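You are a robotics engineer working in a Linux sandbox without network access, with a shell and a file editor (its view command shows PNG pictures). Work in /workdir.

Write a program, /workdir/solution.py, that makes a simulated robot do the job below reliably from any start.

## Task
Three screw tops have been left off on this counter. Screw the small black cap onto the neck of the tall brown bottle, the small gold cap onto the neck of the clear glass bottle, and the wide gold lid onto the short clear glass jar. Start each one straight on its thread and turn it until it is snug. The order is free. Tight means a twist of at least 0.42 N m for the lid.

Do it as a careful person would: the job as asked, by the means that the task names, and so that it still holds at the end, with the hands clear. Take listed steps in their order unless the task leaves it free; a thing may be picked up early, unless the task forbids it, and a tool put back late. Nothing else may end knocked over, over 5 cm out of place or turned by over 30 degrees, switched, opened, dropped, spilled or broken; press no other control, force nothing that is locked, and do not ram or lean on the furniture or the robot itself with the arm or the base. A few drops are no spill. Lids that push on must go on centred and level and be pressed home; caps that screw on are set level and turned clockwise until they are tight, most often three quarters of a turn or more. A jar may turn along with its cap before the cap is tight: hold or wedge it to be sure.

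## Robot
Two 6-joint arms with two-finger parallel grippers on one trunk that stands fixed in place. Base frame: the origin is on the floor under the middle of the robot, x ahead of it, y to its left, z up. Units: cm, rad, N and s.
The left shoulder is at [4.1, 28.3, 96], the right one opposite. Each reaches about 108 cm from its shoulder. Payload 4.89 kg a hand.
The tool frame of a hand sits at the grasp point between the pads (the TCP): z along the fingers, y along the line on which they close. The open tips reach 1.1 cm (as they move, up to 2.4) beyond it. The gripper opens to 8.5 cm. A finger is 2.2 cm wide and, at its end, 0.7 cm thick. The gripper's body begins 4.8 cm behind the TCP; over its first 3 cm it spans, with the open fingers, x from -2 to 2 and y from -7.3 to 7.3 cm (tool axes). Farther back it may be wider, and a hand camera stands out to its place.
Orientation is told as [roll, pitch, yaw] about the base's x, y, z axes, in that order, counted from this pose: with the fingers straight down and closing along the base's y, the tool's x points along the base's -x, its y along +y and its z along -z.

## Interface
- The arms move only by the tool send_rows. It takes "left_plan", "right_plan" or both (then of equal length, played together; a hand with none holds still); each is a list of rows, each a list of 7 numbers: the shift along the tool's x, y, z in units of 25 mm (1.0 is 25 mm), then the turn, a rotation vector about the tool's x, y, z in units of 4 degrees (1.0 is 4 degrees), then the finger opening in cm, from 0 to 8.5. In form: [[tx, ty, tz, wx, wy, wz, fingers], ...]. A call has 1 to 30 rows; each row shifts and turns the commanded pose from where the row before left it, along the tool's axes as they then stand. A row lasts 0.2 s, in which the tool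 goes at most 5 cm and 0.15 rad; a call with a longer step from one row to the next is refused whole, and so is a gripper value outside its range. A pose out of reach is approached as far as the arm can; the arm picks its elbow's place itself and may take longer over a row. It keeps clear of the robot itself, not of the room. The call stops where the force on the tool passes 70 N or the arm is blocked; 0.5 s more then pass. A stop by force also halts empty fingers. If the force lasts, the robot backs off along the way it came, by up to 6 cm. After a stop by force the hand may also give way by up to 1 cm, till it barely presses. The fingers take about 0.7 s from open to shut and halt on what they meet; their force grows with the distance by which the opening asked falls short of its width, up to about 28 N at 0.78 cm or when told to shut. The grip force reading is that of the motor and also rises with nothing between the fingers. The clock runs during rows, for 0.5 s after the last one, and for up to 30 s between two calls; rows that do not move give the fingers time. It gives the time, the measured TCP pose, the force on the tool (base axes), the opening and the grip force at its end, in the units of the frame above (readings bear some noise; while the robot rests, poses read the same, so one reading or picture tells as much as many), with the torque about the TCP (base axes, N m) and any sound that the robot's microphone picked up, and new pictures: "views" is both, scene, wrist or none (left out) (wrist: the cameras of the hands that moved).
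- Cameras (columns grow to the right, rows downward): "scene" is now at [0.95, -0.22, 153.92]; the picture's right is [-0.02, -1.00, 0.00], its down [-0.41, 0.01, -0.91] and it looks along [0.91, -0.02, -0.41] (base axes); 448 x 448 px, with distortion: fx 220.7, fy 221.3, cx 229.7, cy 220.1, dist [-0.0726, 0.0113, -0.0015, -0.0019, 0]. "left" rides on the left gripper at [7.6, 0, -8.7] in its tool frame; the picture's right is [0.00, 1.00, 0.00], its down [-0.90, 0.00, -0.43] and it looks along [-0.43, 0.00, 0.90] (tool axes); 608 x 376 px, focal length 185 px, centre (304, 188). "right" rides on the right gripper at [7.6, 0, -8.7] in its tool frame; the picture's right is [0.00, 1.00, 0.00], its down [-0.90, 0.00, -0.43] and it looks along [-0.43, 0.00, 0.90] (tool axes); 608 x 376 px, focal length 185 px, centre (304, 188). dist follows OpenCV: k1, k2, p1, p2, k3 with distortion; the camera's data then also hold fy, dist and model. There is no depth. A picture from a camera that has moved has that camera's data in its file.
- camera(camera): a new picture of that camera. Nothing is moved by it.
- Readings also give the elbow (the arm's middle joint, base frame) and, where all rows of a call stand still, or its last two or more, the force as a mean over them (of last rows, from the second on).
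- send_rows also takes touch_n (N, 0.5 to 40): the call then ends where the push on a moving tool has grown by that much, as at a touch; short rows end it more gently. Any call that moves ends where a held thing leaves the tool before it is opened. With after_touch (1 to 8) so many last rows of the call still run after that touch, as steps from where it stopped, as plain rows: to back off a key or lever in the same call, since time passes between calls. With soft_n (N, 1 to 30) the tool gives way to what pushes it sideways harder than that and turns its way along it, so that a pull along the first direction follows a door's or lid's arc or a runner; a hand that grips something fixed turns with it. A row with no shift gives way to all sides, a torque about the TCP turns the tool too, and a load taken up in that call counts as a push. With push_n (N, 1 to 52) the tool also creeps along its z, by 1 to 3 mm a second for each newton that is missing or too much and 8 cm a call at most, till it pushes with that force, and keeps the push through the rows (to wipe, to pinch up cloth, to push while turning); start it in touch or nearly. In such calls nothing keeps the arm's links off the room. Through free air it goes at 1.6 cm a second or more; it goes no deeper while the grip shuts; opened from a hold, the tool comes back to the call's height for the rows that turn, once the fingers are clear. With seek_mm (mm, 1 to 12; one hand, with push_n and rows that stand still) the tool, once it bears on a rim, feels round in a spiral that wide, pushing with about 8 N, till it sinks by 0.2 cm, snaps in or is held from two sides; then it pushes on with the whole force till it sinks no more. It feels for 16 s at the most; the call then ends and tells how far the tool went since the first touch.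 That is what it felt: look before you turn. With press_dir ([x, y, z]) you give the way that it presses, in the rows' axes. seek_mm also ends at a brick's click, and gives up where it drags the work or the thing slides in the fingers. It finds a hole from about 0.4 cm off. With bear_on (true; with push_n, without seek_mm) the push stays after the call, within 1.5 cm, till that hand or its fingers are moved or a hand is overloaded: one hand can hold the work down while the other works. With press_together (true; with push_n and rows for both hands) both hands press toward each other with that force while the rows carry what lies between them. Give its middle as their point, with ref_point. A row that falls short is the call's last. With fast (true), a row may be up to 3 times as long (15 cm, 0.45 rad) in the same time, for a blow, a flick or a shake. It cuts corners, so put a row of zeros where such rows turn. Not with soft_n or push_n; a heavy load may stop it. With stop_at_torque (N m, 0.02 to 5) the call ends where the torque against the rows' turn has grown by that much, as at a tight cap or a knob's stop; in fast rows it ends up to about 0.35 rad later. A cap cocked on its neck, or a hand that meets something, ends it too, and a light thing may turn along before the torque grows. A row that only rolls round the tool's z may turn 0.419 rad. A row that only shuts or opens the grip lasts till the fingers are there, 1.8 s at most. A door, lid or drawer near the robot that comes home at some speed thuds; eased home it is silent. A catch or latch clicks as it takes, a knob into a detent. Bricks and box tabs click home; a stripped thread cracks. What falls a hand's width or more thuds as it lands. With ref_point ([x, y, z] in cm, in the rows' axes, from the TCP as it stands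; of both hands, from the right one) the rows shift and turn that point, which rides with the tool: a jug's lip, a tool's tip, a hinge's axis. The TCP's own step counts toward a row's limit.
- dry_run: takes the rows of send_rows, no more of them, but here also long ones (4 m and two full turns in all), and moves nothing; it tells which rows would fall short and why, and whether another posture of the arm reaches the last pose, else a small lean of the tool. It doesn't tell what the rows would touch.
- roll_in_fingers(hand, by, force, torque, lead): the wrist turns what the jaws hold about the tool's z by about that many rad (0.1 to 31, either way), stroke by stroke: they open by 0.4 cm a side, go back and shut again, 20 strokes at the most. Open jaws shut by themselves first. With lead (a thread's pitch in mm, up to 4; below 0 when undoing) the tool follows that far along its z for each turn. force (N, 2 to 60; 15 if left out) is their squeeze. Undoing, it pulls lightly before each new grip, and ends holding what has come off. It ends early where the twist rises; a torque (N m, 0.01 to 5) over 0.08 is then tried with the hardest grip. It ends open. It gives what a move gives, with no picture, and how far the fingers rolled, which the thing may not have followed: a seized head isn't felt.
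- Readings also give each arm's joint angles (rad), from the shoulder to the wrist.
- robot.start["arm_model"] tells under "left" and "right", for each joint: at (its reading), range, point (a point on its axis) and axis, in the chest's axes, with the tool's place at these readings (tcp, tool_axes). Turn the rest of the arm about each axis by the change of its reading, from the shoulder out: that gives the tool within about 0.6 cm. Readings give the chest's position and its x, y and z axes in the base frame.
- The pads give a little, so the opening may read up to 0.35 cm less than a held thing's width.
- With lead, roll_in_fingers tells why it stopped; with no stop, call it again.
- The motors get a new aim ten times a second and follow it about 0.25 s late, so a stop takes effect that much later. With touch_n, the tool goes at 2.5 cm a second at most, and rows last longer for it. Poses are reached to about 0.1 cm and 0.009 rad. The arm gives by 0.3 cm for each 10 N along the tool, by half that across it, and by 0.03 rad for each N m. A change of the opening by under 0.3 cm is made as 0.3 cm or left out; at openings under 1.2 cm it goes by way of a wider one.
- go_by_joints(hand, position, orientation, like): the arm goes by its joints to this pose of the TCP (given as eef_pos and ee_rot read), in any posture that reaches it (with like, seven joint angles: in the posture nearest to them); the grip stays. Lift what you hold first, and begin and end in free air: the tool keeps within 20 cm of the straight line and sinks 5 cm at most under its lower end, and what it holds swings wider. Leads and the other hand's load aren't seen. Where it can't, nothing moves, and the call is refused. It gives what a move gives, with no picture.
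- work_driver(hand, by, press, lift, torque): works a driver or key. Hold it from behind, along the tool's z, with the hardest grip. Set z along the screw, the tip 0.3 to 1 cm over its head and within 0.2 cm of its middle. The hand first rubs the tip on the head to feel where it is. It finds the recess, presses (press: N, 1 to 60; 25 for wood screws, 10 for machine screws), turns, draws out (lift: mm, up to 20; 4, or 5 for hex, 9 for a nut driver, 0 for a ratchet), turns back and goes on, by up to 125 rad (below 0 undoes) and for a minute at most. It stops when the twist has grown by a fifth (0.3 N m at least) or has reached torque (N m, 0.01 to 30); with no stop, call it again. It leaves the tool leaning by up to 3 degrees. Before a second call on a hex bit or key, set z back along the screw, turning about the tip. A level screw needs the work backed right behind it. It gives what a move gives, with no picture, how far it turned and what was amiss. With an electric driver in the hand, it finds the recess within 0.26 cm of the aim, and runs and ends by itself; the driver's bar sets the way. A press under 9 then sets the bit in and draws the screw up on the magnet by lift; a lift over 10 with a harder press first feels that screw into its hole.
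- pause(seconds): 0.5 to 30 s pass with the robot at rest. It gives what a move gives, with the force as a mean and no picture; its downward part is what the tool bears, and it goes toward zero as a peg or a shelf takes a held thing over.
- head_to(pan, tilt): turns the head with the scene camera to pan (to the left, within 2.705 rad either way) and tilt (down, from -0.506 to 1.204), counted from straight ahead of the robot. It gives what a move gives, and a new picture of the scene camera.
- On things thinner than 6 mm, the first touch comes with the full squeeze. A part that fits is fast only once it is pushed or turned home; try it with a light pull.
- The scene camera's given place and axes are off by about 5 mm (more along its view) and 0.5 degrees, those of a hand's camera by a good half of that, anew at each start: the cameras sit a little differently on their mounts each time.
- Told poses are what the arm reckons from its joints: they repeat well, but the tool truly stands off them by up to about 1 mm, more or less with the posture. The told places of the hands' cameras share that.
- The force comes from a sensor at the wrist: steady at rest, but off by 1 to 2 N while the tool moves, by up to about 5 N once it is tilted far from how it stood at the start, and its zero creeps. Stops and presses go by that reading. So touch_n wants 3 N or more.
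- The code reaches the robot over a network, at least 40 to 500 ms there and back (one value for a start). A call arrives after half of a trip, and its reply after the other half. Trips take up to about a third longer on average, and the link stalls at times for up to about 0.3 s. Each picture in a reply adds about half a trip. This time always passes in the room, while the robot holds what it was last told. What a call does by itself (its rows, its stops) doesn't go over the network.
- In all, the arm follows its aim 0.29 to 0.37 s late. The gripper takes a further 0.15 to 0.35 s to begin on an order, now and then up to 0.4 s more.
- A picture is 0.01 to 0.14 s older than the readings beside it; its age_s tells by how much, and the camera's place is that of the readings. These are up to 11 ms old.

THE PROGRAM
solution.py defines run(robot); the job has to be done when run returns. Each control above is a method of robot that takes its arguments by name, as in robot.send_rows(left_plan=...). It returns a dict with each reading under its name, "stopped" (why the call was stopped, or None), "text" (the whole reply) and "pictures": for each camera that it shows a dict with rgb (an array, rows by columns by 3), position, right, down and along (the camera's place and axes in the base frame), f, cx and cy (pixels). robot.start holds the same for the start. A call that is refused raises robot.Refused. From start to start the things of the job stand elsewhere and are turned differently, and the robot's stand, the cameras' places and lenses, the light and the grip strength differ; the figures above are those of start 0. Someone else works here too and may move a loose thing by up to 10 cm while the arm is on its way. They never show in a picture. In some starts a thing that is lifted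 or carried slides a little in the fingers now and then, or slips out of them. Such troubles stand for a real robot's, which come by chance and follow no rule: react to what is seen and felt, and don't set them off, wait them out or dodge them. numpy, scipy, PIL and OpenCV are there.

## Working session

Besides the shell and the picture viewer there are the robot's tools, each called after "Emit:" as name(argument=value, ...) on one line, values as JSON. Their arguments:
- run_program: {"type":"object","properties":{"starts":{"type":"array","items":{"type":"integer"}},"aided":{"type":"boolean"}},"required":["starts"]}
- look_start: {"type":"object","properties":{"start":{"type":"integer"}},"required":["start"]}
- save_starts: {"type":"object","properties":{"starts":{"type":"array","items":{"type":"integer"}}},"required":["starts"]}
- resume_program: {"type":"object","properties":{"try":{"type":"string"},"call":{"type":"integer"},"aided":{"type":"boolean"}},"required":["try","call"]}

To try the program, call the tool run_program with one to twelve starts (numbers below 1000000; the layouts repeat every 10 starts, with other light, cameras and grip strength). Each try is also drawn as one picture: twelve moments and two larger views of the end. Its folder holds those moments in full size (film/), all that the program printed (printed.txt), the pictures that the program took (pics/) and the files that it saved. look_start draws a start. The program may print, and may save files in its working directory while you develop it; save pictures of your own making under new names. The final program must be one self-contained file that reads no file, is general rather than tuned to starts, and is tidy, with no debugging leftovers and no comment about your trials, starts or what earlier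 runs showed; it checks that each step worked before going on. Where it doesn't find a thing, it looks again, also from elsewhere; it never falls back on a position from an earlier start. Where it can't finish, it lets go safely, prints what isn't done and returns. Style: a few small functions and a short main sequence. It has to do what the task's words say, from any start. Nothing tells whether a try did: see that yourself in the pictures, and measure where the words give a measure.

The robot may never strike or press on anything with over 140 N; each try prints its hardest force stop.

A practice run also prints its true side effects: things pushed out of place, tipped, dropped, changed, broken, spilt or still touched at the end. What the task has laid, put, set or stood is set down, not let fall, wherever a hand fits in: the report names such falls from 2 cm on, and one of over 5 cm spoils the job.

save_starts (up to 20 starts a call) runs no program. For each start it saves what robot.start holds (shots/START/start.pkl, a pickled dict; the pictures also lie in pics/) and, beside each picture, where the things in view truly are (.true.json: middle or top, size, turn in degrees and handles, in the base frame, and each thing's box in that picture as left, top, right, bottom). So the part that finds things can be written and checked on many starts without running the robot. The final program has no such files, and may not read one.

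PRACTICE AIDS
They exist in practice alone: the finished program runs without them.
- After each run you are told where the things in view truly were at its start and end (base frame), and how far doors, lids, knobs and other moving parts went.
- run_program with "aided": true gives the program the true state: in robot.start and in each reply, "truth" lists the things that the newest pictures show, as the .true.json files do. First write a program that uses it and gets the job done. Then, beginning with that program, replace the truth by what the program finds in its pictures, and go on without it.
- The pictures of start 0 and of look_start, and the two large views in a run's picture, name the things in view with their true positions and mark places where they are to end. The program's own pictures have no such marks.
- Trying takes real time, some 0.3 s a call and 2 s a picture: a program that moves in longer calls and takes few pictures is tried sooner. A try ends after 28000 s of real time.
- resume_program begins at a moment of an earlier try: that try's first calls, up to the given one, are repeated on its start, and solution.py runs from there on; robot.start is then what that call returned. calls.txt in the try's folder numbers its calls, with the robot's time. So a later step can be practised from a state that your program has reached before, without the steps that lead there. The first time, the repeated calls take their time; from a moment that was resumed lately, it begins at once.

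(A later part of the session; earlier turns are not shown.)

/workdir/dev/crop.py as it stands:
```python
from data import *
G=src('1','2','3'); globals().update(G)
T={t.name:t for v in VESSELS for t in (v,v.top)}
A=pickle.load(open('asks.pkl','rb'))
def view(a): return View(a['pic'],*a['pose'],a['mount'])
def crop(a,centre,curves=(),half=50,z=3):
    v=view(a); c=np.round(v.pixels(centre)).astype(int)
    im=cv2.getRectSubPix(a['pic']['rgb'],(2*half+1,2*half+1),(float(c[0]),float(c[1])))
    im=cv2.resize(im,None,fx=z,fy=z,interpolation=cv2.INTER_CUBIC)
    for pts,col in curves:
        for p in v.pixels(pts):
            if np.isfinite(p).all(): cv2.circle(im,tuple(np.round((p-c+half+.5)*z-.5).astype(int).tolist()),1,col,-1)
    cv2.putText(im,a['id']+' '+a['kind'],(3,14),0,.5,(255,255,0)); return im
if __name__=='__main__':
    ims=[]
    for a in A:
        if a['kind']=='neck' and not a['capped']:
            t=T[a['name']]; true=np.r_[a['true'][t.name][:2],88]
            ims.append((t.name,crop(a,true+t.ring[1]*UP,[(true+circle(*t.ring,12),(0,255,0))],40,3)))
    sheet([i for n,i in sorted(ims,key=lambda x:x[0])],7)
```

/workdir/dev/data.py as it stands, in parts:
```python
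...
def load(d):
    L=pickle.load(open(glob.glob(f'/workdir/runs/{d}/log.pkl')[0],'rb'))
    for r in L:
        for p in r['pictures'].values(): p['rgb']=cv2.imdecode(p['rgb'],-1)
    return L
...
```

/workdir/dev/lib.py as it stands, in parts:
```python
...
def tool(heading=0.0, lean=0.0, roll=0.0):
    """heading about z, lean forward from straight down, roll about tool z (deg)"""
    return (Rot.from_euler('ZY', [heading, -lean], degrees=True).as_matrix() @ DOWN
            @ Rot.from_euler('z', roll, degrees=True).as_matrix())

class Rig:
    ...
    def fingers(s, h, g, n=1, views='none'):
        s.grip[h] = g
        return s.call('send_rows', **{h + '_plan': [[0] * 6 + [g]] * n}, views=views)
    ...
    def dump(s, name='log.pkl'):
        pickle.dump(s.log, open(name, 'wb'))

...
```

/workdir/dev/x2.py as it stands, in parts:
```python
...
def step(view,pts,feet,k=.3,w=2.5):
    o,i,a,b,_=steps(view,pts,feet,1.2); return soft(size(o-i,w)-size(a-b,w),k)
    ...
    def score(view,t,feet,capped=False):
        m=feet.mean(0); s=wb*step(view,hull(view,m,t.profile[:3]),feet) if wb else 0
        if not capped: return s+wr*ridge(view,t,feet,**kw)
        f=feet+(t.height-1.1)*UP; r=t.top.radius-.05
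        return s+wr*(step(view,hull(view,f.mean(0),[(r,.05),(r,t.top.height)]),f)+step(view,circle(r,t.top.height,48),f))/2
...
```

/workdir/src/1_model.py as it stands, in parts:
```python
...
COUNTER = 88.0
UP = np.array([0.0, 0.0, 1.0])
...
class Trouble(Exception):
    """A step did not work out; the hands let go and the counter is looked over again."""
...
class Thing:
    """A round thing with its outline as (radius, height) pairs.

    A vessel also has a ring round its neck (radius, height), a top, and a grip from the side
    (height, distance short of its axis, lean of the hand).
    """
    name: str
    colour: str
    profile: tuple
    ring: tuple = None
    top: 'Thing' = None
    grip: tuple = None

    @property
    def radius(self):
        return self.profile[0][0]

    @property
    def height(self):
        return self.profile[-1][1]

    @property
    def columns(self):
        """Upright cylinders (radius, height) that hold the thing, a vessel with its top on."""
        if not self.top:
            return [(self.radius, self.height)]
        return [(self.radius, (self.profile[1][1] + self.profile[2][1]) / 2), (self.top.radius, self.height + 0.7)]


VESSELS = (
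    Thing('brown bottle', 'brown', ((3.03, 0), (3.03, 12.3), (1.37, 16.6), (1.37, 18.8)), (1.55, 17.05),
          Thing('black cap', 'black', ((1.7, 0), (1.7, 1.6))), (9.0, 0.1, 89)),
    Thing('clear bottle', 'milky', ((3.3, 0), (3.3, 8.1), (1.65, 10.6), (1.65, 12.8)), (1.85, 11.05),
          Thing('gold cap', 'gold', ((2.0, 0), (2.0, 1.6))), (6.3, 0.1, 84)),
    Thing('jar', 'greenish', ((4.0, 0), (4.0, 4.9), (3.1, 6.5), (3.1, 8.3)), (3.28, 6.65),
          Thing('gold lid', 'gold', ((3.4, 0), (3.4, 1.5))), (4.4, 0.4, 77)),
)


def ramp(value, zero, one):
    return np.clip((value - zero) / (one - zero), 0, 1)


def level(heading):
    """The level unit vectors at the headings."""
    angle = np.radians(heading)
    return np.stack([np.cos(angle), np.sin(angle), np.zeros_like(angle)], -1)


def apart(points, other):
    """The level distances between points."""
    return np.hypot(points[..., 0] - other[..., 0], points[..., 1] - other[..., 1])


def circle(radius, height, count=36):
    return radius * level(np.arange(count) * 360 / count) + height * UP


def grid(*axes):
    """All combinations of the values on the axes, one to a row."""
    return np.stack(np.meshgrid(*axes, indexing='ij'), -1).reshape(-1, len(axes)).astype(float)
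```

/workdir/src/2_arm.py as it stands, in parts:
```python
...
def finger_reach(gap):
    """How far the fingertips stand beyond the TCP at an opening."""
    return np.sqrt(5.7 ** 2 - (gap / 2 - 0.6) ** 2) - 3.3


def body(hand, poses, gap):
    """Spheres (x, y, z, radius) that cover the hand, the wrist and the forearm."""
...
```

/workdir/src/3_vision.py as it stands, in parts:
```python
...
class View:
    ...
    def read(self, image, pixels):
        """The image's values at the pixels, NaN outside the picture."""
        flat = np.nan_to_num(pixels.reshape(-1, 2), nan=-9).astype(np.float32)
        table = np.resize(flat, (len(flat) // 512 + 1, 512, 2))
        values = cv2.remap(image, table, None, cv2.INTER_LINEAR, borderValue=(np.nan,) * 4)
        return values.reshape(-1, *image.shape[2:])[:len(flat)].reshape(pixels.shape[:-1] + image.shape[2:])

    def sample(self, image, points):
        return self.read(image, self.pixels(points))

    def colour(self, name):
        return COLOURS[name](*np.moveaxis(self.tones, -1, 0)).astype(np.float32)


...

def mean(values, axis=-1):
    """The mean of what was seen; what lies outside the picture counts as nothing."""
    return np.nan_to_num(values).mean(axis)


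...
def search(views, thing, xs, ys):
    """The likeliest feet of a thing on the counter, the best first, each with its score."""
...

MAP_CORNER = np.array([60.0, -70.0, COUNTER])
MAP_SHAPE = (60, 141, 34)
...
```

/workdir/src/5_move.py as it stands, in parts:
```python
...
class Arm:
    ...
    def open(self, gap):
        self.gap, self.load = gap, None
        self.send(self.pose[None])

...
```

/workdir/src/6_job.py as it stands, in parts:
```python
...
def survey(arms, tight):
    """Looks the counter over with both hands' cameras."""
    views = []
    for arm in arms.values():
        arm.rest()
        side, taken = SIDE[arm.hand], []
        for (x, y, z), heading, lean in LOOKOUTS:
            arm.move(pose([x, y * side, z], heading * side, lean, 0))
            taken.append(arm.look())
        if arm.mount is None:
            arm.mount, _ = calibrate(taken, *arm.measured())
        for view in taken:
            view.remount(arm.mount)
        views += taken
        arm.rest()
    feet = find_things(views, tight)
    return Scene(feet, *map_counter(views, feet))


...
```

```bash
cd /workdir && python - <<'EOF'
s=open('src/1_model.py').read()
a=s.index('    @property\n    def radius'); b=s.index('def ramp')
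s=s[:a]+'''    @property
    def radius(self):
        return self.profile[1][0]

    @property
    def height(self):
        return self.profile[-1][1]

    @property
    def seat(self):
        """How high above a vessel's foot the rim of its top lies once that is on."""
        return self.height + 0.45 - self.top.height

    @property
    def columns(self):
        """Upright cylinders (radius, height) that hold the thing, a vessel with its top on."""
        if not self.top:
            return [(self.radius, self.height)]
        return [(self.radius, (self.profile[2][1] + self.profile[3][1]) / 2), (self.top.radius, self.height + 0.7)]


VESSELS = (
    Thing('brown bottle', 'brown', ((2.7, 0), (3.03, 0.7), (3.03, 12.2), (1.37, 16.6), (1.37, 18.8)), (1.5, 17.1),
          Thing('black cap', 'black', ((1.7, 0), (1.7, 1.6))), (9.0, 0.1, 89)),
    Thing('clear bottle', 'milky', ((3.0, 0), (3.3, 0.5), (3.3, 8.3), (1.65, 10.6), (1.65, 12.8)), (1.8, 11.12),
          Thing('gold cap', 'gold', ((2.0, 0), (2.0, 1.6))), (6.3, 0.1, 84)),
    Thing('jar', 'greenish', ((3.75, 0), (4.0, 0.5), (4.0, 4.9), (3.2, 6.6), (3.1, 8.3)), (3.2, 6.73),
          Thing('gold lid', 'gold', ((3.4, 0), (3.4, 1.5))), (4.4, 0.4, 77)),
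)


'''+s[b:]
s=s.replace("def circle(radius, height, count=36)","def circle(radius, height, count=48)")
open('src/1_model.py','w').write(s)
s=open('src/3_vision.py').read()
a=s.index('def mean(values'); b=s.index('MAP_CORNER =')
s=s[:a]+'''def mean(values):
    """The mean along the last axis, in which what lies outside the picture counts as nothing."""
    return np.nan_to_num(values).mean(-1)


def contrast(step):
    """The size of a step in log colour; hue counts for more than brightness."""
    light = step.mean(-1)
    return np.sqrt(light ** 2 + 6 * np.sum((step - light[..., None]) ** 2, -1))


def curve_score(view, curve, feet, width=0.0):
    """How clearly a closed curve shows over each foot: as a step in colour, or as a line of some width."""
    middle = feet.mean(0) + curve
    along = np.roll(view.pixels(middle), -1, 0) - np.roll(view.pixels(middle), 1, 0)
    reach = 1.8 + width / 2 * view.focal / np.linalg.norm(middle[0] - view.place) if width else 1.2
    along *= reach / (np.linalg.norm(along, axis=1, keepdims=True) + 1e-9)
    pixels, across = view.pixels(feet[:, None] + curve), along[:, ::-1] * [1, -1]
    inner, outer = view.read(view.log, pixels - across), view.read(view.log, pixels + across)
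    if width:
        strength = contrast((inner + outer) / 2 - view.read(view.log, pixels)) - contrast(outer - inner) / 2
    else:
        strength = contrast(outer - inner) - contrast(view.read(view.log, pixels + along) - view.read(view.log, pixels - along))
    return mean(strength / (np.abs(strength) + 0.3))


def silhouette(view, foot, profile):
    """Evenly spaced points, counted from its foot, on the outline of a convex round body."""
    points = np.vstack([circle(*section) for section in profile])
    pixels = np.nan_to_num(view.pixels(foot + points)).astype(np.float32)
    hull = cv2.convexHull(pixels, returnPoints=False)[:, 0]
    hull = np.r_[hull, hull[0]]
    run = np.r_[0, np.cumsum(np.linalg.norm(np.diff(pixels[hull], axis=0), axis=1))]
    return np.stack([np.interp(np.arange(48) / 48 * run[-1], run, values) for values in points[hull].T], -1)


def shape_score(view, thing, feet, capped=False):
    """How clearly the thing's edges show for each foot; of a vessel, with its neck ring or its top."""
    if thing.top:
        outline = curve_score(view, silhouette(view, feet.mean(0), thing.profile[:-1]), feet)
        if capped:
            return (outline + shape_score(view, thing.top, feet + thing.seat * UP)) / 2
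        return (outline + 2 * curve_score(view, circle(*thing.ring), feet, 0.34)) / 3
    face, rim = (thing.radius - 0.05, thing.height - 0.05), (thing.radius - 0.05, 0.05)
    return (curve_score(view, circle(*face), feet) + curve_score(view, silhouette(view, feet.mean(0), [face, rim]), feet)) / 2


def colour_score(view, thing, feet):
    """How much more of the thing's colour lies within its outline than beside it, for each foot."""
    image = view.colour(thing.colour)
    if thing.top:
        heights = np.linspace(0.1, 0.8, 6) * thing.height
        radii = np.interp(heights, *np.transpose(thing.profile)[::-1])[:, None]
        side = np.cross(feet - view.place, UP)
        side = side[:, None] / np.linalg.norm(side, axis=1)[:, None, None]
        axis = feet[:, None] + heights[:, None] * UP
        inside = np.hstack([axis + side * radii * k for k in (-0.65, 0, 0.65)])
        beside = np.hstack([axis + side * (radii + 1) * k for k in (-1, 1)])
    else:
        inside = feet[:, None] + circle(0.7 * thing.radius, 0.8 * thing.height, 10)
        beside = feet[:, None] + circle(thing.radius + 1.2, 0.5 * thing.height, 12)
    return mean(view.sample(image, inside)) - mean(view.sample(image, beside))


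def fit(views, thing, foot, capped=False, span=1.5, axes=np.eye(3)[:2]):
    """The foot near a guess, shifted along two axes, at which the thing fits the views best; and its score."""
    for part in (1, 0.2, 0.04):
        steps = np.linspace(-span, span, 15) * part
        feet = foot + grid(steps, steps) @ axes
        scores = np.mean([shape_score(view, thing, feet, capped) for view in views], 0)
        foot = feet[scores.argmax()]
    return foot, scores.max()


'''+s[b:]
open('src/3_vision.py','w').write(s)
EOF
cd dev && cat > x4.py <<'EOF'
from crop import *
from collections import defaultdict
rng=np.random.default_rng(0); R=defaultdict(list); F=defaultdict(list); views=[]
for a in A:
    if a['kind'] in('survey','held0','held1'): views=[]; continue
    v=view(a); t=T[a['name']]; true=np.r_[a['true'][t.name][:2],88]
    views=(views if a['kind'] in('side1','side2','top1') else [])+[v]
    f,s=fit(views,t,true+[.3,-.2,0],a['capped'])
    last=shape_score(v,t,f+grid([-.15,0,.15],[-.15,0,.15],[0]),a['capped']).max()
    d=true-v.place; d[2]=0; d/=np.linalg.norm(d); key=t.name,a['kind'],a['capped']
    R[key].append(((f-true)@d,np.cross(d,f-true)[2],last,colour_score(v,t,f[None])[0]))
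    if abs((f-true)@d)>.6 or last<.15: print(a['id'],key,f-true,last)
    for _ in range(6):
        g=true+level(rng.uniform(0,360))*rng.uniform(3,10)
        if len(views)==1: g,_=fit([v],t,g,a['capped'])
        F[key].append((shape_score(v,t,g+grid([-.15,0,.15],[-.15,0,.15],[0]),a['capped']).max(),colour_score(v,t,g[None])[0]))
for k,x in sorted(R.items()):
    x=np.array(x); y=np.array(F[k]); print(k,'depth',np.percentile(x[:,0],[0,50,100]),'lat',np.percentile(x[:,1],[0,100]),'score',np.percentile(x[:,2],[0,50]),'F',np.percentile(y[:,0],[50,90,100]),'col',np.percentile(x[:,3],[0,50]),'F',np.percentile(y[:,1],[90,100]))
EOF
time python x4.py
```

```text
('black cap', 'top0', False) depth [-0.12 -0.05  0.1 ] lat [-0.12  0.23] score [0.62 0.66] F [0.11 0.22 0.44] col [0.41 0.56] F [0.   0.44]
('black cap', 'top1', False) depth [-0.09 -0.02  0.08] lat [-0.08  0.15] score [0.57 0.62] F [0.03 0.11 0.15] col [0.   0.01] F [0.   0.77]
('brown bottle', 'neck', False) depth [-0.12  0.05  0.22] lat [-0.05  0.13] score [0.41 0.45] F [0.08 0.17 0.21] col [0.5  0.62] F [0.23 0.41]
('brown bottle', 'neck', True) depth [-0.12  0.04  0.28] lat [-0.09  0.17] score [0.38 0.42] F [0.14 0.24 0.47] col [0.46 0.64] F [0.21 0.65]
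('brown bottle', 'side0', False) depth [-0.19  0.07  0.23] lat [-0.31  0.11] score [0.22 0.39] F [0.06 0.15 0.22] col [0.55 0.63] F [0.49 0.87]
('brown bottle', 'side0', True) depth [-0.24 -0.19 -0.12] lat [-0.13  0.14] score [0.42 0.46] F [0.12 0.19 0.41] col [0.61 0.63] F [0.6  0.66]
('brown bottle', 'side1', False) depth [-0.18  0.03  0.24] lat [-0.24  0.08] score [0.31 0.4 ] F [-0.    0.03  0.12] col [0.54 0.75] F [0.33 0.51]
('brown bottle', 'side1', True) depth [-0.2  -0.15 -0.12] lat [-0.09  0.1 ] score [0.45 0.46] F [0.04 0.12 0.15] col [0.53 0.72] F [0.35 0.52]
('brown bottle', 'side2', False) depth [-0.16  0.03  0.22] lat [-0.23  0.07] score [0.18 0.51] F [0.01 0.14 0.35] col [0.47 0.78] F [0.38 0.56]
('brown bottle', 'side2', True) depth [-0.16 -0.06 -0.06] lat [-0.02  0.09] score [0.35 0.41] F [0.01 0.05 0.08] col [0.49 0.78] F [0.3  0.42]
('clear bottle', 'neck', False) depth [-0.1   0.03  0.17] lat [-0.08  0.17] score [0.44 0.51] F [0.07 0.14 0.18] col [0.25 0.45] F [0.3  0.64]
('clear bottle', 'neck', True) depth [-0.18  0.03  0.3 ] lat [-0.09  0.14] score [0.36 0.44] F [0.11 0.2  0.29] col [0.02 0.26] F [0.24 0.52]
('clear bottle', 'side0', False) depth [-0.22  0.02  0.28] lat [-0.15  0.1 ] score [0.31 0.43] F [0.04 0.07 0.11] col [0.46 0.71] F [0.32 0.67]
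('clear bottle', 'side0', True) depth [-0.32  0.06  0.1 ] lat [-0.16  0.16] score [0.31 0.44] F [0.1  0.16 0.2 ] col [0.2  0.56] F [0.12 0.49]
('clear bottle', 'side1', False) depth [-0.17  0.01  0.3 ] lat [-0.14  0.08] score [0.37 0.45] F [-0.01  0.03  0.08] col [0.73 0.85] F [0.35 0.59]
('clear bottle', 'side1', True) depth [-0.32 -0.03  0.05] lat [-0.12  0.17] score [0.42 0.49] F [0.03 0.1  0.14] col [0.52 0.78] F [0.28 0.5 ]
('clear bottle', 'side2', False) depth [-0.22  0.03  0.34] lat [-0.15  0.05] score [0.34 0.4 ] F [-0.    0.05  0.09] col [0.61 0.76] F [0.2  0.55]
('clear bottle', 'side2', True) depth [-0.3  -0.01  0.04] lat [-0.1   0.13] score [0.3  0.37] F [0.01 0.05 0.09] col [0.56 0.75] F [0.24 0.49]
('gold cap', 'top0', False) depth [-0.34 -0.08  0.22] lat [-0.27  0.17] score [0.43 0.48] F [0.13 0.23 0.39] col [0.45 0.63] F [0.   0.42]
('gold cap', 'top1', False) depth [-0.1  -0.03  0.17] lat [-0.14  0.18] score [0.51 0.56] F [0.02 0.07 0.14] col [0.17 0.54] F [0.01 0.31]
('gold lid', 'top0', False) depth [-0.27 -0.07  0.24] lat [-0.14  0.23] score [0.57 0.67] F [0.1  0.22 0.38] col [0.7 1. ] F [0.34 0.92]
('gold lid', 'top1', False) depth [-0.17  0.02  0.12] lat [-0.09  0.23] score [0.53 0.65] F [0.01 0.07 0.12] col [0.56 1.  ] F [0.09 0.25]
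('jar', 'neck', False) depth [-0.11  0.01  0.09] lat [-0.16  0.2 ] score [0.54 0.62] F [0.06 0.12 0.19] col [0.01 0.05] F [0.16 0.24]
('jar', 'neck', True) depth [-0.14  0.06  0.3 ] lat [-0.1   0.19] score [0.34 0.39] F [0.1  0.18 0.32] col [0.05 0.1 ] F [0.22 0.33]
('jar', 'side0', False) depth [-0.2  -0.01  0.1 ] lat [-0.35  0.12] score [0.51 0.52] F [0.04 0.07 0.13] col [0.23 0.56] F [0.6  0.83]
('jar', 'side0', True) depth [-0.06 -0.06 -0.06] lat [0.11 0.11] score [0.5 0.5] F [0.1  0.13 0.14] col [0.13 0.13] F [0.33 0.49]
('jar', 'side1', False) depth [-0.18 -0.01  0.1 ] lat [-0.31  0.11] score [0.56 0.57] F [-0.02  0.02  0.06] col [0.43 0.52] F [0.24 0.69]
('jar', 'side1', True) depth [-0.03 -0.03 -0.03] lat [0.11 0.11] score [0.49 0.49] F [0.02 0.08 0.09] col [0.19 0.19] F [0.1  0.14]
('jar', 'side2', False) depth [-0.2  -0.03  0.14] lat [-0.28  0.06] score [0.53 0.56] F [-0.01  0.03  0.09] col [0.73 0.8 ] F [0.34 0.63]
('jar', 'side2', True) depth [-0.08 -0.08 -0.08] lat [0.04 0.04] score [0.39 0.39] F [-0.    0.06  0.08] col [0.57 0.57] F [0.12 0.19]
real	0m30.782s
user	0m29.860s
sys	0m0.695s
```

```bash
cd /workdir/dev && cat > x5.py <<'EOF'
from crop import *
E=[]
for a in A:
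    if a['kind'][:4]!='held': continue
    v=view(a); t=T[a['name']]; true=a['true'][t.name][:3]; tcp,ax=a['pose']
    nom=tcp+ax[:,2]*(2.05 if 'lid' in t.name else 2.65)
    ray=nom+t.height*UP-v.place; ray/=np.linalg.norm(ray)
    f,s=fit([v],t,nom,span=1.0,axes=np.array([np.cross(ray,ax[:,1]),ray]))
    E.append(((f-true)@ax)[[0,2]])
    if a['kind']=='held1': print(a['id'],t.name,'true',((true-nom)@ax)[[0,2]],'err',E[-1],round(s,2),'err0',E[-2])
E=np.array(E); print(E.mean(0),E.std(0))
EOF
python x5.py
```

```text
30:13 gold cap true [ 0.03 -0.21] err [-0.09  0.11] 0.61 err0 [ 0.19 -0.06]
30:31 black cap true [ 0.17 -0.02] err [-0.12  0.1 ] 0.67 err0 [-0.14  0.31]
30:47 gold lid true [0.17 0.03] err [ 0.17 -0.07] 0.64 err0 [ 0.23 -0.06]
31:13 gold cap true [ 0.04 -0.08] err [-0.04  0.03] 0.63 err0 [0.03 0.04]
31:29 black cap true [0.02 0.2 ] err [-0.15  0.13] 0.64 err0 [0.03 0.02]
32:13 gold cap true [-0.11 -0.09] err [0.07 0.05] 0.66 err0 [0.13 0.1 ]
32:31 black cap true [ 0.12 -0.  ] err [-0.13  0.18] 0.67 err0 [-0.05  0.22]
33:13 gold cap true [-0.01 -0.09] err [ 0.03 -0.1 ] 0.63 err0 [ 0.19 -0.15]
33:31 gold lid true [ 0.16 -0.12] err [-0.04  0.08] 0.64 err0 [0.08 0.05]
33:50 black cap true [-0.19  0.1 ] err [-0.2  0.2] 0.67 err0 [-0.52  0.58]
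34:24 gold cap true [-0.   -0.01] err [-0.08  0.13] 0.61 err0 [ 0.16 -0.07]
34:40 black cap true [ 0.16 -0.05] err [-0.15  0.18] 0.7 err0 [-0.03  0.05]
34:59 gold lid true [0.1  0.05] err [-0.1   0.07] 0.64 err0 [-0.08  0.1 ]
35:15 gold lid true [-0.11  0.26] err [-0.06 -0.02] 0.64 err0 [-0.04  0.13]
35:31 black cap true [-0.07 -0.01] err [-0.25  0.06] 0.68 err0 [ 0.17 -0.18]
35:51 gold cap true [-0.1  -0.29] err [-0.12 -0.18] 0.76 err0 [ 0.08 -0.27]
36:13 gold cap true [-0.16 -0.03] err [-0.04 -0.11] 0.6 err0 [-0.2   0.18]
36:34 black cap true [-0.   -0.01] err [-0.22  0.1 ] 0.66 err0 [-0.03  0.09]
36:52 gold lid true [-0.07  0.01] err [-0.16 -0.07] 0.65 err0 [ 0.18 -0.18]
37:13 gold cap true [ 0.  -0.1] err [ 0.07 -0.06] 0.64 err0 [-0.2   0.33]
37:29 black cap true [0.04 0.28] err [-0.27  0.06] 0.68 err0 [-0.17  0.07]
37:45 gold lid true [-0.   -0.27] err [0.03 0.09] 0.62 err0 [ 0.04 -0.02]
38:13 gold cap true [-0.02  0.02] err [-0.19  0.05] 0.66 err0 [-0.14  0.07]
38:31 gold lid true [0.03 0.18] err [ 0.18 -0.2 ] 0.63 err0 [-0.16  0.14]
38:50 black cap true [-0.29  0.12] err [-0.26  0.25] 0.64 err0 [-0.29  0.32]
39:13 gold cap true [ 0.13 -0.52] err [0.03 0.1 ] 0.63 err0 [0.06 0.06]
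39:45 gold lid true [-0.08  0.1 ] err [-0.06 -0.06] 0.63 err0 [-0.12 -0.11]
39:61 black cap true [ 0.2  -0.02] err [-0.08 -0.05] 0.66 err0 [-0.14  0.14]
[-0.05  0.05] [0.15 0.15]
```

```bash
cd /workdir && sed -i "s/((1.7, 0), (1.7, 1.6))/((1.67, 0), (1.67, 1.6))/" src/1_model.py && python - <<'EOF'
s=open('src/3_vision.py').read()
a=s.index('def fit('); b=s.index('MAP_CORNER =')
s=s[:a]+'''def fit(views, thing, foot, capped=False, span=1.5, axes=np.eye(3)[:2], spacings=(0.2, 0.04)):
    """The score and the foot of a thing's best fit to the views, shifted from a guess along two axes."""
    for spacing in spacings:
        steps = np.arange(-span, span + 0.01, spacing)
        feet = foot + grid(steps, steps) @ axes
        scores = np.mean([shape_score(view, thing, feet, capped) for view in views], 0)
        foot, span = feet[scores.argmax()], 1.5 * spacing
    return scores.max(), foot


'''+s[b:]
open('src/3_vision.py','w').write(s)
EOF
cd dev && cat > x6.py <<'EOF'
from crop import *
from collections import defaultdict
S=[];cur=[]
for a in A:
    if a['kind']=='survey':
        cur.append(a)
        if len(cur)==6: S.append(cur); cur=[]
def cands(views,thing,caps):
    xs,ys=np.arange(68,116.),np.arange(-60,61.)
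    feet = grid(xs, ys, [COUNTER])
    scores = np.mean([colour_score(view, thing, feet) for view in views], 0).reshape(len(xs), len(ys))
    peaks = np.flatnonzero(scores == ndimage.maximum_filter(scores, 5))
    out=[]
    for peak in peaks[np.argsort(-scores.flat[peaks])[:4]]:
        for c in caps:
            s,f=fit(views,thing,feet[peak],c,1.8,spacings=(.3,.08)); out.append((s,np.mean([colour_score(v,thing,f[None]) for v in views]),f,c,feet[peak]))
    return out
R=defaultdict(list)
for cur in S[int(sys.argv[1])::2]:
    V=[view(a) for a in cur]; tr=cur[-1]['true']
    for t in T.values():
        C=cands(V,t,(False,True) if t.top else (False,))
        p=tr[t.name]; on=tr[(t.top or t).name][2]>89
        good=[c for c in C if apart(c[2],p)<1.2 and (c[3]==on if t.top else not on)]
        other=[c for c in C if t.top and apart(c[2],p)<3.5 and c[3]!=on]
        bad=[c for c in C if (apart(c[2],p)>3.5 or on and not t.top) and not (t.name=='gold cap' and tr['gold lid'][2]<89 and apart(c[2],tr['gold lid'])<4.5)]
        best=lambda L:max(L,key=lambda c:max(c[0],0)*max(c[1],0)) if L else (0,0,p[:3]*np.nan,0,p[:3]*np.nan)
        g,o,b=best(good),best(other),best(bad)
        if not good and (t.top or not on): print('MISSED',cur[0]['id'],t.name,p,[(round(c[0],2),round(c[1],2),c[2],c[3]) for c in C])
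        R[t.name,on].append((g[0],g[1],apart(g[2],p),apart(g[4],p),g[0]-o[0],b[0],b[1],g[0]*g[1],b[0]*b[1]))
pickle.dump(dict(R),open(f'x6_{sys.argv[1]}.pkl','wb'))
EOF
time (python x6.py 0 & python x6.py 1; wait); python - <<'EOF'
import pickle,numpy as np
np.set_printoptions(precision=2,suppress=True,linewidth=200)
a,b=[pickle.load(open(f'/workdir/dev/x6_{i}.pkl','rb')) for i in (0,1)]
print('shape colour err peakerr margin | badshape badcol | prod badprod')
for k in sorted(a):
    x=np.array(a[k]+b[k]); print(k,len(x)); print('   min',np.min(x,0),'\n   max',np.max(x,0))
EOF
```

```text
shape colour err peakerr margin | badshape badcol | prod badprod
('black cap', np.False_) 25
   min [0.6  0.8  0.06 0.   0.6  0.19 0.23 0.49 0.05] 
   max [0.7  0.99 0.27 0.6  0.7  0.24 0.41 0.68 0.09]
('black cap', np.True_) 25
   min [0.   0.    nan  nan 0.   0.18 0.18 0.   0.04] 
   max [0.   0.    nan  nan 0.   0.23 0.39 0.   0.08]
('brown bottle', np.False_) 25
   min [ 0.08  0.4   0.03  0.14 -0.23  0.05  0.09  0.04  0.01] 
   max [0.37 0.91 0.58 0.91 0.12 0.15 0.23 0.22 0.03]
('brown bottle', np.True_) 25
   min [0.35 0.43 0.04 0.1  0.2  0.04 0.08 0.2  0.01] 
   max [0.54 0.93 0.24 0.8  0.46 0.13 0.22 0.48 0.03]
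('clear bottle', np.False_) 13
   min [ 0.18  0.58  0.03  0.22 -0.01  0.06  0.18  0.14  0.01] 
   max [0.33 0.96 0.17 0.92 0.18 0.23 0.75 0.26 0.14]
('clear bottle', np.True_) 37
   min [0.25 0.48 0.04 0.1  0.19 0.06 0.17 0.13 0.01] 
   max [0.38 0.88 0.21 0.86 0.38 0.23 0.75 0.33 0.13]
('gold cap', np.False_) 13
   min [ 0.36  0.46  0.06  0.    0.36  0.06 -0.01  0.17 -0.  ] 
   max [0.47 0.76 0.24 0.   0.47 0.17 0.17 0.35 0.03]
('gold cap', np.True_) 37
   min [0.   0.    nan  nan 0.   0.06 0.03 0.   0.  ] 
   max [0.   0.    nan  nan 0.   0.18 0.24 0.   0.04]
('gold lid', np.False_) 32
   min [0.56 0.85 0.04 0.   0.56 0.09 0.12 0.47 0.01] 
   max [0.71 1.   0.29 0.78 0.71 0.16 0.33 0.7  0.05]
('gold lid', np.True_) 18
   min [0.   0.    nan  nan 0.   0.08 0.11 0.   0.01] 
   max [0.   0.    nan  nan 0.   0.18 0.33 0.   0.05]
('jar', np.False_) 32
   min [0.26 0.41 0.03 0.41 0.07 0.05 0.04 0.14 0.  ] 
   max [0.45 0.85 0.21 1.36 0.24 0.11 0.37 0.32 0.03]
('jar', np.True_) 18
   min [0.32 0.32 0.05 0.36 0.31 0.02 0.08 0.11 0.  ] 
   max [0.39 0.55 0.22 1.5  0.4  0.11 0.41 0.2  0.02]
real	0m59.405s
user	1m49.846s
sys	0m3.910s
```

```bash
cd /workdir/dev && cat > x7.py <<'EOF'
exec(open('x6.py').read().split('R=defaultdict')[0])
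t=T['clear bottle']; ims=[]
for cur in S:
    V=[view(a) for a in cur]; tr=cur[-1]['true']; on=tr['gold cap'][2]>89
    if cur[0]['id'].split(':')[1] not in('0','16'): continue
    C=sorted(cands(V,t,(on,)),key=lambda c:-c[0]*c[1])
    parts=lambda f:(np.mean([curve_score(v,silhouette(v,f,t.profile[:-1]),f[None]) for v in V]),np.mean([shape_score(v,t.top,f[None]+t.seat*UP) if on else curve_score(v,circle(*t.ring),f[None],.34) for v in V]))
    print(cur[0]['id'],on,tr[t.name][:2],' | '.join(f"{c[2][:2].round(0)} s{c[0]:.2f} c{c[1]:.2f} {np.array(parts(c[2]))}" for c in C[:3]))
EOF
python x7.py
```

```text
30:0 False [ 82.1 -14.8] [ 82. -15.] s0.33 c0.75 [0.2  0.39] | [ 98. -26.] s0.08 c0.23 [ 0.38 -0.07] | [ 93. -58.] s0.01 c0.24 [ 0.13 -0.04]
30:16 True [ 82.2 -14.7] [ 82. -15.] s0.31 c0.69 [0.19 0.43] | [ 98. -26.] s0.23 c0.25 [0.4  0.07] | [ 90. -58.] s0.12 c0.11 [0.2  0.03]
31:0 False [ 83.1 -18. ] [ 83. -18.] s0.29 c0.78 [0.22 0.32] | [ 98. -31.] s0.08 c0.27 [ 0.36 -0.06] | [114. -26.] s0.01 c0.38 [ 0.11 -0.04]
31:16 True [ 83.1 -18. ] [ 83. -18.] s0.30 c0.67 [0.17 0.42] | [ 98. -31.] s0.21 c0.33 [0.37 0.05] | [92. 11.] s0.15 c0.20 [0.19 0.11]
32:0 False [ 80.6 -13.1] [ 81. -13.] s0.32 c0.73 [0.24 0.37] | [97.  2.] s0.14 c0.76 [0.25 0.08] | [ 98. -26.] s0.10 c0.22 [ 0.39 -0.04]
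32:16 True [ 80.6 -13.2] [ 81. -13.] s0.30 c0.63 [0.2  0.41] | [97.  2.] s0.18 c0.75 [0.33 0.03] | [ 98. -26.] s0.25 c0.25 [0.4  0.09]
33:0 False [ 80.4 -10.6] [ 80. -11.] s0.33 c0.76 [0.22 0.39] | [102.   0.] s0.08 c0.35 [ 0.35 -0.05] | [ 98. -27.] s0.08 c0.19 [ 0.33 -0.04]
33:16 True [ 80.4 -10.6] [ 80. -11.] s0.34 c0.67 [0.21 0.47] | [102.  -0.] s0.16 c0.42 [0.3  0.03] | [ 98. -26.] s0.23 c0.18 [0.38 0.08]
34:0 False [ 86.3 -20.9] [ 86. -21.] s0.33 c0.78 [0.28 0.35] | [109. -31.] s0.01 c0.37 [ 0.11 -0.05] | [96. 20.] s-0.00 c0.12 [ 0.08 -0.05]
35:0 False [ 78.6 -42.2] [ 79. -42.] s0.25 c0.60 [0.21 0.27] | [99.  3.] s0.17 c0.38 [0.33 0.08] | [ 99. -37.] s0.09 c0.23 [ 0.32 -0.03]
36:0 False [ 82.3 -22.2] [ 82. -22.] s0.23 c0.58 [0.2  0.25] | [ 97. -14.] s0.09 c0.54 [0.24 0.02] | [103. -36.] s0.09 c0.34 [ 0.39 -0.06]
36:16 True [ 82.5 -22.2] [ 82. -22.] s0.29 c0.49 [0.17 0.4 ] | [ 97. -14.] s0.17 c0.56 [0.29 0.05] | [103. -36.] s0.23 c0.31 [0.39 0.07]
37:0 False [ 79.5 -14.2] [ 79. -14.] s0.27 c0.73 [0.21 0.3 ] | [ 93. -32.] s0.06 c0.23 [ 0.31 -0.07] | [109. -27.] s0.01 c0.20 [ 0.12 -0.04]
37:16 True [ 79.7 -14.1] [ 80. -14.] s0.35 c0.69 [0.2 0.5] | [ 93. -31.] s0.17 c0.28 [0.32 0.03] | [109. -27.] s0.06 c0.19 [ 0.12 -0.  ]
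38:0 False [ 83.  -14.7] [ 83. -15.] s0.30 c0.82 [0.23 0.33] | [ 68. -21.] s0.03 c0.26 [0.05 0.02] | [115. -27.] s0.01 c0.21 [ 0.13 -0.04]
38:16 True [ 83.1 -14.8] [ 83. -15.] s0.32 c0.72 [0.21 0.43] | [115. -27.] s0.06 c0.21 [ 0.14 -0.01] | [67.  2.] s0.05 c0.16 [0.03 0.06]
39:0 False [91.2 -7.2] [91. -7.] s0.18 c0.96 [0.27 0.14] | [97.  8.] s0.10 c0.32 [0.3 0. ] | [ 98. -31.] s0.06 c0.21 [ 0.37 -0.09]
39:16 True [91.8 -7.3] [92. -7.] s0.37 c0.88 [0.26 0.48] | [97.  8.] s0.20 c0.35 [0.32 0.08] | [113. -26.] s0.04 c0.24 [ 0.09 -0.01]
```

```bash
cd /workdir && python - <<'EOF'
s=open('src/3_vision.py').read()
b=s.index('MAP_CORNER =')
s=s[:b]+'''def search(views, thing, found):
    """The foot of a thing anywhere on the counter, clear of the things found so far; None if it is not seen."""
    xs, ys = np.arange(68, 116), np.arange(-60, 61)
    feet, capped = grid(xs, ys, [COUNTER]), thing.top not in found
    colours = np.mean([colour_score(view, thing, feet) for view in views], 0)
    for other, foot in found.items():
        colours[apart(feet, foot) < other.radius + thing.radius - 1] = -1
    peaks = np.flatnonzero(colours == ndimage.maximum_filter(colours.reshape(len(xs), len(ys)), 5).ravel())
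    candidates = []
    for peak in peaks[np.argsort(-colours[peaks])[:4]]:
        shape, foot = fit(views, thing, feet[peak], capped, 1.8, spacings=(0.3, 0.08))
        candidates.append((shape + np.mean([colour_score(view, thing, foot[None]) for view in views]) / 2, foot))
    score, foot = max(candidates, key=lambda candidate: candidate[0])
    return foot if score > (0.3 if thing.top else 0.5) else None


def find_things(views, things):
    """The feet of the things that the views show; a vessel whose top is not among them has it on."""
    found = {}
    for thing in sorted(things, key=lambda thing: (bool(thing.top), -thing.height if thing.top else -thing.radius)):
        foot = search(views, thing, found)
        if foot is not None:
            found[thing] = foot
    return found


def find_again(views, thing, foot, capped, span=1.5):
    """The exact foot of a thing that is expected near a place; the last of the views has to show it there."""
    _, foot = fit(views, thing, foot, capped, span)
    if fit(views[-1:], thing, foot, capped, 0.15, spacings=[0.15])[0] < 0.18:
        raise Trouble(f'The {thing.name} is not where it was.')
    return foot


def find_held(view, top):
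    """Where the foot of a held top is, in the tool's axes."""
    foot = view.tcp + view.tool[:, 2] * (0.4 + finger_reach(2 * top.radius))
    ray = (foot - view.place) / np.linalg.norm(foot - view.place)
    score, foot = fit([view], top, foot, span=1.2, axes=np.array([ray, np.cross(ray, view.tool[:, 1])]))
    if score < 0.42:
        raise Trouble(f'The {top.name} sits askew in the fingers.')
    return (foot - view.tcp) @ view.tool


'''+s[b:]
open('src/3_vision.py','w').write(s)
EOF
cd dev && cat > x8.py <<'EOF'
exec(open('x6.py').read().split('def cands')[0])
import inspect
code=open('../src/3_vision.py').read().replace("    return foot if score >","    SC.append((thing.name,sorted([round(float(c[0]),2) for c in candidates])[::-1][:2]))\n    return foot if score >")
SC=G['SC']=[]; exec(code,G)
for cur in S[int(sys.argv[1])::2]:
    V=[view(a) for a in cur]; tr=cur[-1]['true']; SC.clear(); t0=time.time()
    F=G['find_things'](V,T.values()); out=''
    for n,s in SC:
        t=T[n]; here=tr[n][2]<89
        err=apart(F[t],tr[n]) if t in F else None
        out+=f" {n[:6]} {s[0]:.2f}/{s[1]:.2f}"+('  -  ' if err is None else f' e{err:.1f}')+(' BAD' if here!=(t in F) or (err or 0)>.7 else '')
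    print(cur[0]['id'].ljust(6),out,f'{time.time()-t0:.1f}s')
EOF
(python x8.py 0 > o0 & python x8.py 1 > o1; wait); sort o0 o1 | grep -v "^31:\(..\|...\) "
```

```text
30:0    gold l 1.16/0.26 e0.1 gold c 0.72/0.17 e0.1 black  1.16/0.37 e0.2 brown  0.59/0.08 e0.2 clear  0.70/0.20 e0.1 jar 0.65/0.07 e0.1 1.5s
30:16   gold l 1.16/0.21 e0.1 gold c 0.17/0.12  -   black  1.16/0.34 e0.2 brown  0.60/0.04 e0.2 clear  0.65/0.36 e0.1 jar 0.66/0.07 e0.1 1.6s
30:34   gold l 1.16/0.21 e0.2 gold c 0.17/0.12  -   black  0.33/0.20  -   brown  0.98/0.22 e0.2 clear  0.66/0.34 e0.1 jar 0.66/0.08 e0.1 1.5s
30:50   gold l 0.21/0.21  -   gold c 0.18/0.17  -   black  0.33/0.22  -   brown  0.98/0.21 e0.2 clear  0.65/0.34 e0.1 jar 0.53/0.35 e0.2 1.6s
32:0    gold l 1.16/0.27 e0.2 gold c 0.68/0.17 e0.2 black  1.13/0.34 e0.3 brown  0.31/0.09 e0.5 clear  0.69/0.21 e0.1 jar 0.65/0.07 e0.2 1.4s
32:16   gold l 1.15/0.22 e0.2 gold c 0.17/0.15  -   black  1.12/0.34 e0.3 brown  0.32/0.09 e0.5 clear  0.62/0.37 e0.1 jar 0.65/0.08 e0.1 1.6s
32:36   gold l 0.98/0.19 e0.3 gold c 0.17/0.13  -   black  0.33/0.17  -   brown  0.68/0.13 e0.2 clear  0.62/0.34 e0.1 jar 0.54/0.08 e0.1 1.5s
33:0    gold l 1.16/0.25 e0.1 gold c 0.71/0.11 e0.1 black  1.18/0.35 e0.1 brown  0.41/0.12 e0.3 clear  0.71/0.18 e0.0 jar 0.71/0.07 e0.0 1.4s
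33:16   gold l 1.17/0.20 e0.1 gold c 0.12/0.12  -   black  1.17/0.36 e0.1 brown  0.37/0.09 e0.6 clear  0.68/0.32 e0.1 jar 0.72/0.09 e0.0 1.5s
33:34   gold l 0.21/0.20  -   gold c 0.19/0.17  -   black  1.17/0.37 e0.1 brown  0.42/0.09 e0.3 clear  0.68/0.33 e0.1 jar 0.52/0.15 e0.1 1.6s
33:53   gold l 0.20/0.17  -   gold c 0.21/0.19  -   black  0.36/0.18  -   brown  0.71/0.13 e0.1 clear  0.64/0.17 e0.1 jar 0.52/0.15 e0.1 1.6s
33:62   gold l 0.21/0.20  -   gold c 0.20/0.18  -   black  0.35/0.20  -   brown  0.73/0.15 e0.1 clear  0.68/0.33 e0.1 jar 0.51/0.15 e0.1 1.6s
34:0    gold l 1.20/0.30 e0.1 gold c 0.83/0.18 e0.1 black  1.02/0.41 e0.1 brown  0.64/0.10 e0.1 clear  0.72/0.19 e0.1 jar 0.69/0.09 e0.1 1.4s
34:11   gold l 1.20/0.26 e0.1 gold c 0.72/0.15 e0.1 black  1.01/0.41 e0.1 brown  0.65/0.09 e0.1 clear  0.65/0.20 e0.1 jar 0.68/0.09 e0.1 1.5s
34:27   gold l 1.20/0.17 e0.1 gold c 0.13/0.12  -   black  1.01/0.40 e0.1 brown  0.66/0.11 e0.1 clear  0.59/0.28 e0.1 jar 0.70/0.08 e0.1 1.4s
34:43   gold l 1.19/0.16 e0.0 gold c 0.16/0.13  -   black  0.41/0.23  -   brown  0.65/0.12 e0.0 clear  0.61/0.25 e0.0 jar 0.68/0.07 e0.1 1.6s
34:62   gold l 0.19/0.18  -   gold c 0.18/0.17  -   black  0.40/0.20  -   brown  0.90/0.18 e0.1 clear  0.59/0.25 e0.1 jar 0.59/0.39 e0.1 1.6s
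34:71   gold l 0.21/0.20  -   gold c 0.18/0.16  -   black  0.39/0.27  -   brown  0.90/0.20 e0.1 clear  0.69/0.14 e0.1 jar 0.60/0.16 e0.2 1.6s
34:80   gold l 0.23/0.19  -   gold c 0.21/0.16  -   black  0.40/0.25  -   brown  0.64/0.10 e0.2 clear  0.70/0.22 e0.2 jar 0.49/0.16 e0.2 1.5s
35:0    gold l 1.20/0.33 e0.1 gold c 0.84/0.16 e0.2 black  1.13/0.37 e0.1 brown  0.45/0.13 e0.4 clear  0.55/0.20 e0.1 jar 0.80/0.08 e0.1 1.3s
35:18   gold l 0.33/0.21  -   gold c 0.84/0.20 e0.2 black  1.12/0.39 e0.2 brown  0.46/0.12 e0.3 clear  0.57/0.23 e0.1 jar 0.62/0.14 e0.1 1.5s
35:34   gold l 0.31/0.23  -   gold c 0.81/0.25 e0.2 black  0.39/0.22  -   brown  0.77/0.17 e0.1 clear  0.55/0.20 e0.1 jar 0.62/0.13 e0.1 1.5s
35:54   gold l 0.21/0.18  -   gold c 0.23/0.15  -   black  0.37/0.30  -   brown  0.77/0.17 e0.1 clear  0.50/0.33 e0.1 jar 0.63/0.14 e0.1 1.5s
36:0    gold l 1.15/0.22 e0.1 gold c 0.59/0.12 e0.1 black  1.11/0.34 e0.1 brown  0.33/0.09 e0.1 clear  0.52/0.26 e0.1 jar 0.70/0.10 e0.1 1.2s
36:16   gold l 1.15/0.23 e0.1 gold c 0.14/0.11  -   black  1.11/0.35 e0.1 brown  0.32/0.08 e0.4 clear  0.53/0.38 e0.1 jar 0.70/0.08 e0.1 1.5s
36:37   gold l 1.15/0.19 e0.1 gold c 0.14/0.11  -   black  0.31/0.11  -   brown  0.73/0.15 e0.2 clear  0.69/0.37 e0.2 jar 0.69/0.15 e0.1 1.5s
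36:55   gold l 0.25/0.20  -   gold c 0.28/0.18  -   black  0.33/0.16  -   brown  0.73/0.14 e0.1 clear  0.69/0.38 e0.1 jar 0.63/0.20 e0.2 1.5s
36:64   gold l 0.26/0.20  -   gold c 0.28/0.18  -   black  0.33/0.16  -   brown  0.72/0.14 e0.2 clear  0.55/0.39 e0.1 jar 0.63/0.15 e0.1 1.5s
37:0    gold l 1.19/0.27 e0.2 gold c 0.80/0.13 e0.2 black  1.18/0.41 e0.1 brown  0.65/0.08 e0.0 clear  0.63/0.17 e0.2 jar 0.69/0.16 e0.2 1.5s
37:16   gold l 1.20/0.22 e0.2 gold c 0.19/0.15  -   black  1.18/0.39 e0.2 brown  0.64/0.07 e0.0 clear  0.69/0.31 e0.2 jar 0.72/0.10 e0.2 1.5s
37:32   gold l 1.20/0.21 e0.2 gold c 0.13/0.12  -   black  0.39/0.18  -   brown  0.96/0.17 e0.2 clear  0.69/0.33 e0.2 jar 0.72/0.09 e0.2 1.5s
37:50   gold l 0.22/0.19  -   gold c 0.19/0.18  -   black  0.41/0.19  -   brown  0.96/0.13 e0.2 clear  0.69/0.32 e0.2 jar 0.55/0.31 e0.1 1.5s
38:0    gold l 1.18/0.30 e0.2 gold c 0.78/0.18 e0.2 black  1.17/0.37 e0.1 brown  0.59/0.10 e0.2 clear  0.71/0.16 e0.1 jar 0.74/0.07 e0.1 1.4s
38:16   gold l 1.17/0.21 e0.2 gold c 0.19/0.14  -   black  1.17/0.32 e0.2 brown  0.56/0.07 e0.2 clear  0.68/0.17 e0.1 jar 0.78/0.06 e0.1 1.5s
38:34   gold l 0.17/0.15  -   gold c 0.19/0.19  -   black  1.17/0.33 e0.1 brown  0.57/0.09 e0.2 clear  0.68/0.33 e0.1 jar 0.57/0.31 e0.2 1.5s
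38:53   gold l 0.19/0.16  -   gold c 0.18/0.15  -   black  0.34/0.22  -   brown  0.89/0.17 e0.2 clear  0.66/0.34 e0.1 jar 0.56/0.30 e0.1 1.5s
38:62   gold l 0.23/0.16  -   gold c 0.16/0.14  -   black  0.31/0.20  -   brown  0.86/0.17 e0.2 clear  0.67/0.34 e0.1 jar 0.56/0.13 e0.1 1.8s
39:0    gold l 1.14/0.29 e0.3 gold c 0.80/0.13 e0.2 black  1.14/0.40 e0.1 brown  0.44/0.08 e0.1 clear  0.66/0.17 e0.1 jar 0.61/0.04 e0.2 1.4s
39:16   gold l 1.14/0.16 e0.3 gold c 0.14/0.11  -   black  1.13/0.39 e0.2 brown  0.42/0.09 e0.6 clear  0.81/0.36 e0.1 jar 0.61/0.05 e0.2 1.4s
39:32   gold l 1.16/0.16 e0.2 gold c 0.19/0.13  -   black  1.13/0.40 e0.2 brown  0.43/0.11 e0.3 clear  0.81/0.34 e0.1 jar 0.60/0.06 e0.2 1.4s
39:48   gold l 0.18/0.17  -   gold c 0.19/0.15  -   black  1.14/0.41 e0.2 brown  0.45/0.11 e0.1 clear  0.81/0.33 e0.1 jar 0.55/0.13 e0.2 1.6s
39:64   gold l 0.18/0.17  -   gold c 0.16/0.14  -   black  0.36/0.22  -   brown  0.88/0.22 e0.2 clear  0.81/0.35 e0.1 jar 0.55/0.13 e0.2 1.7s
```

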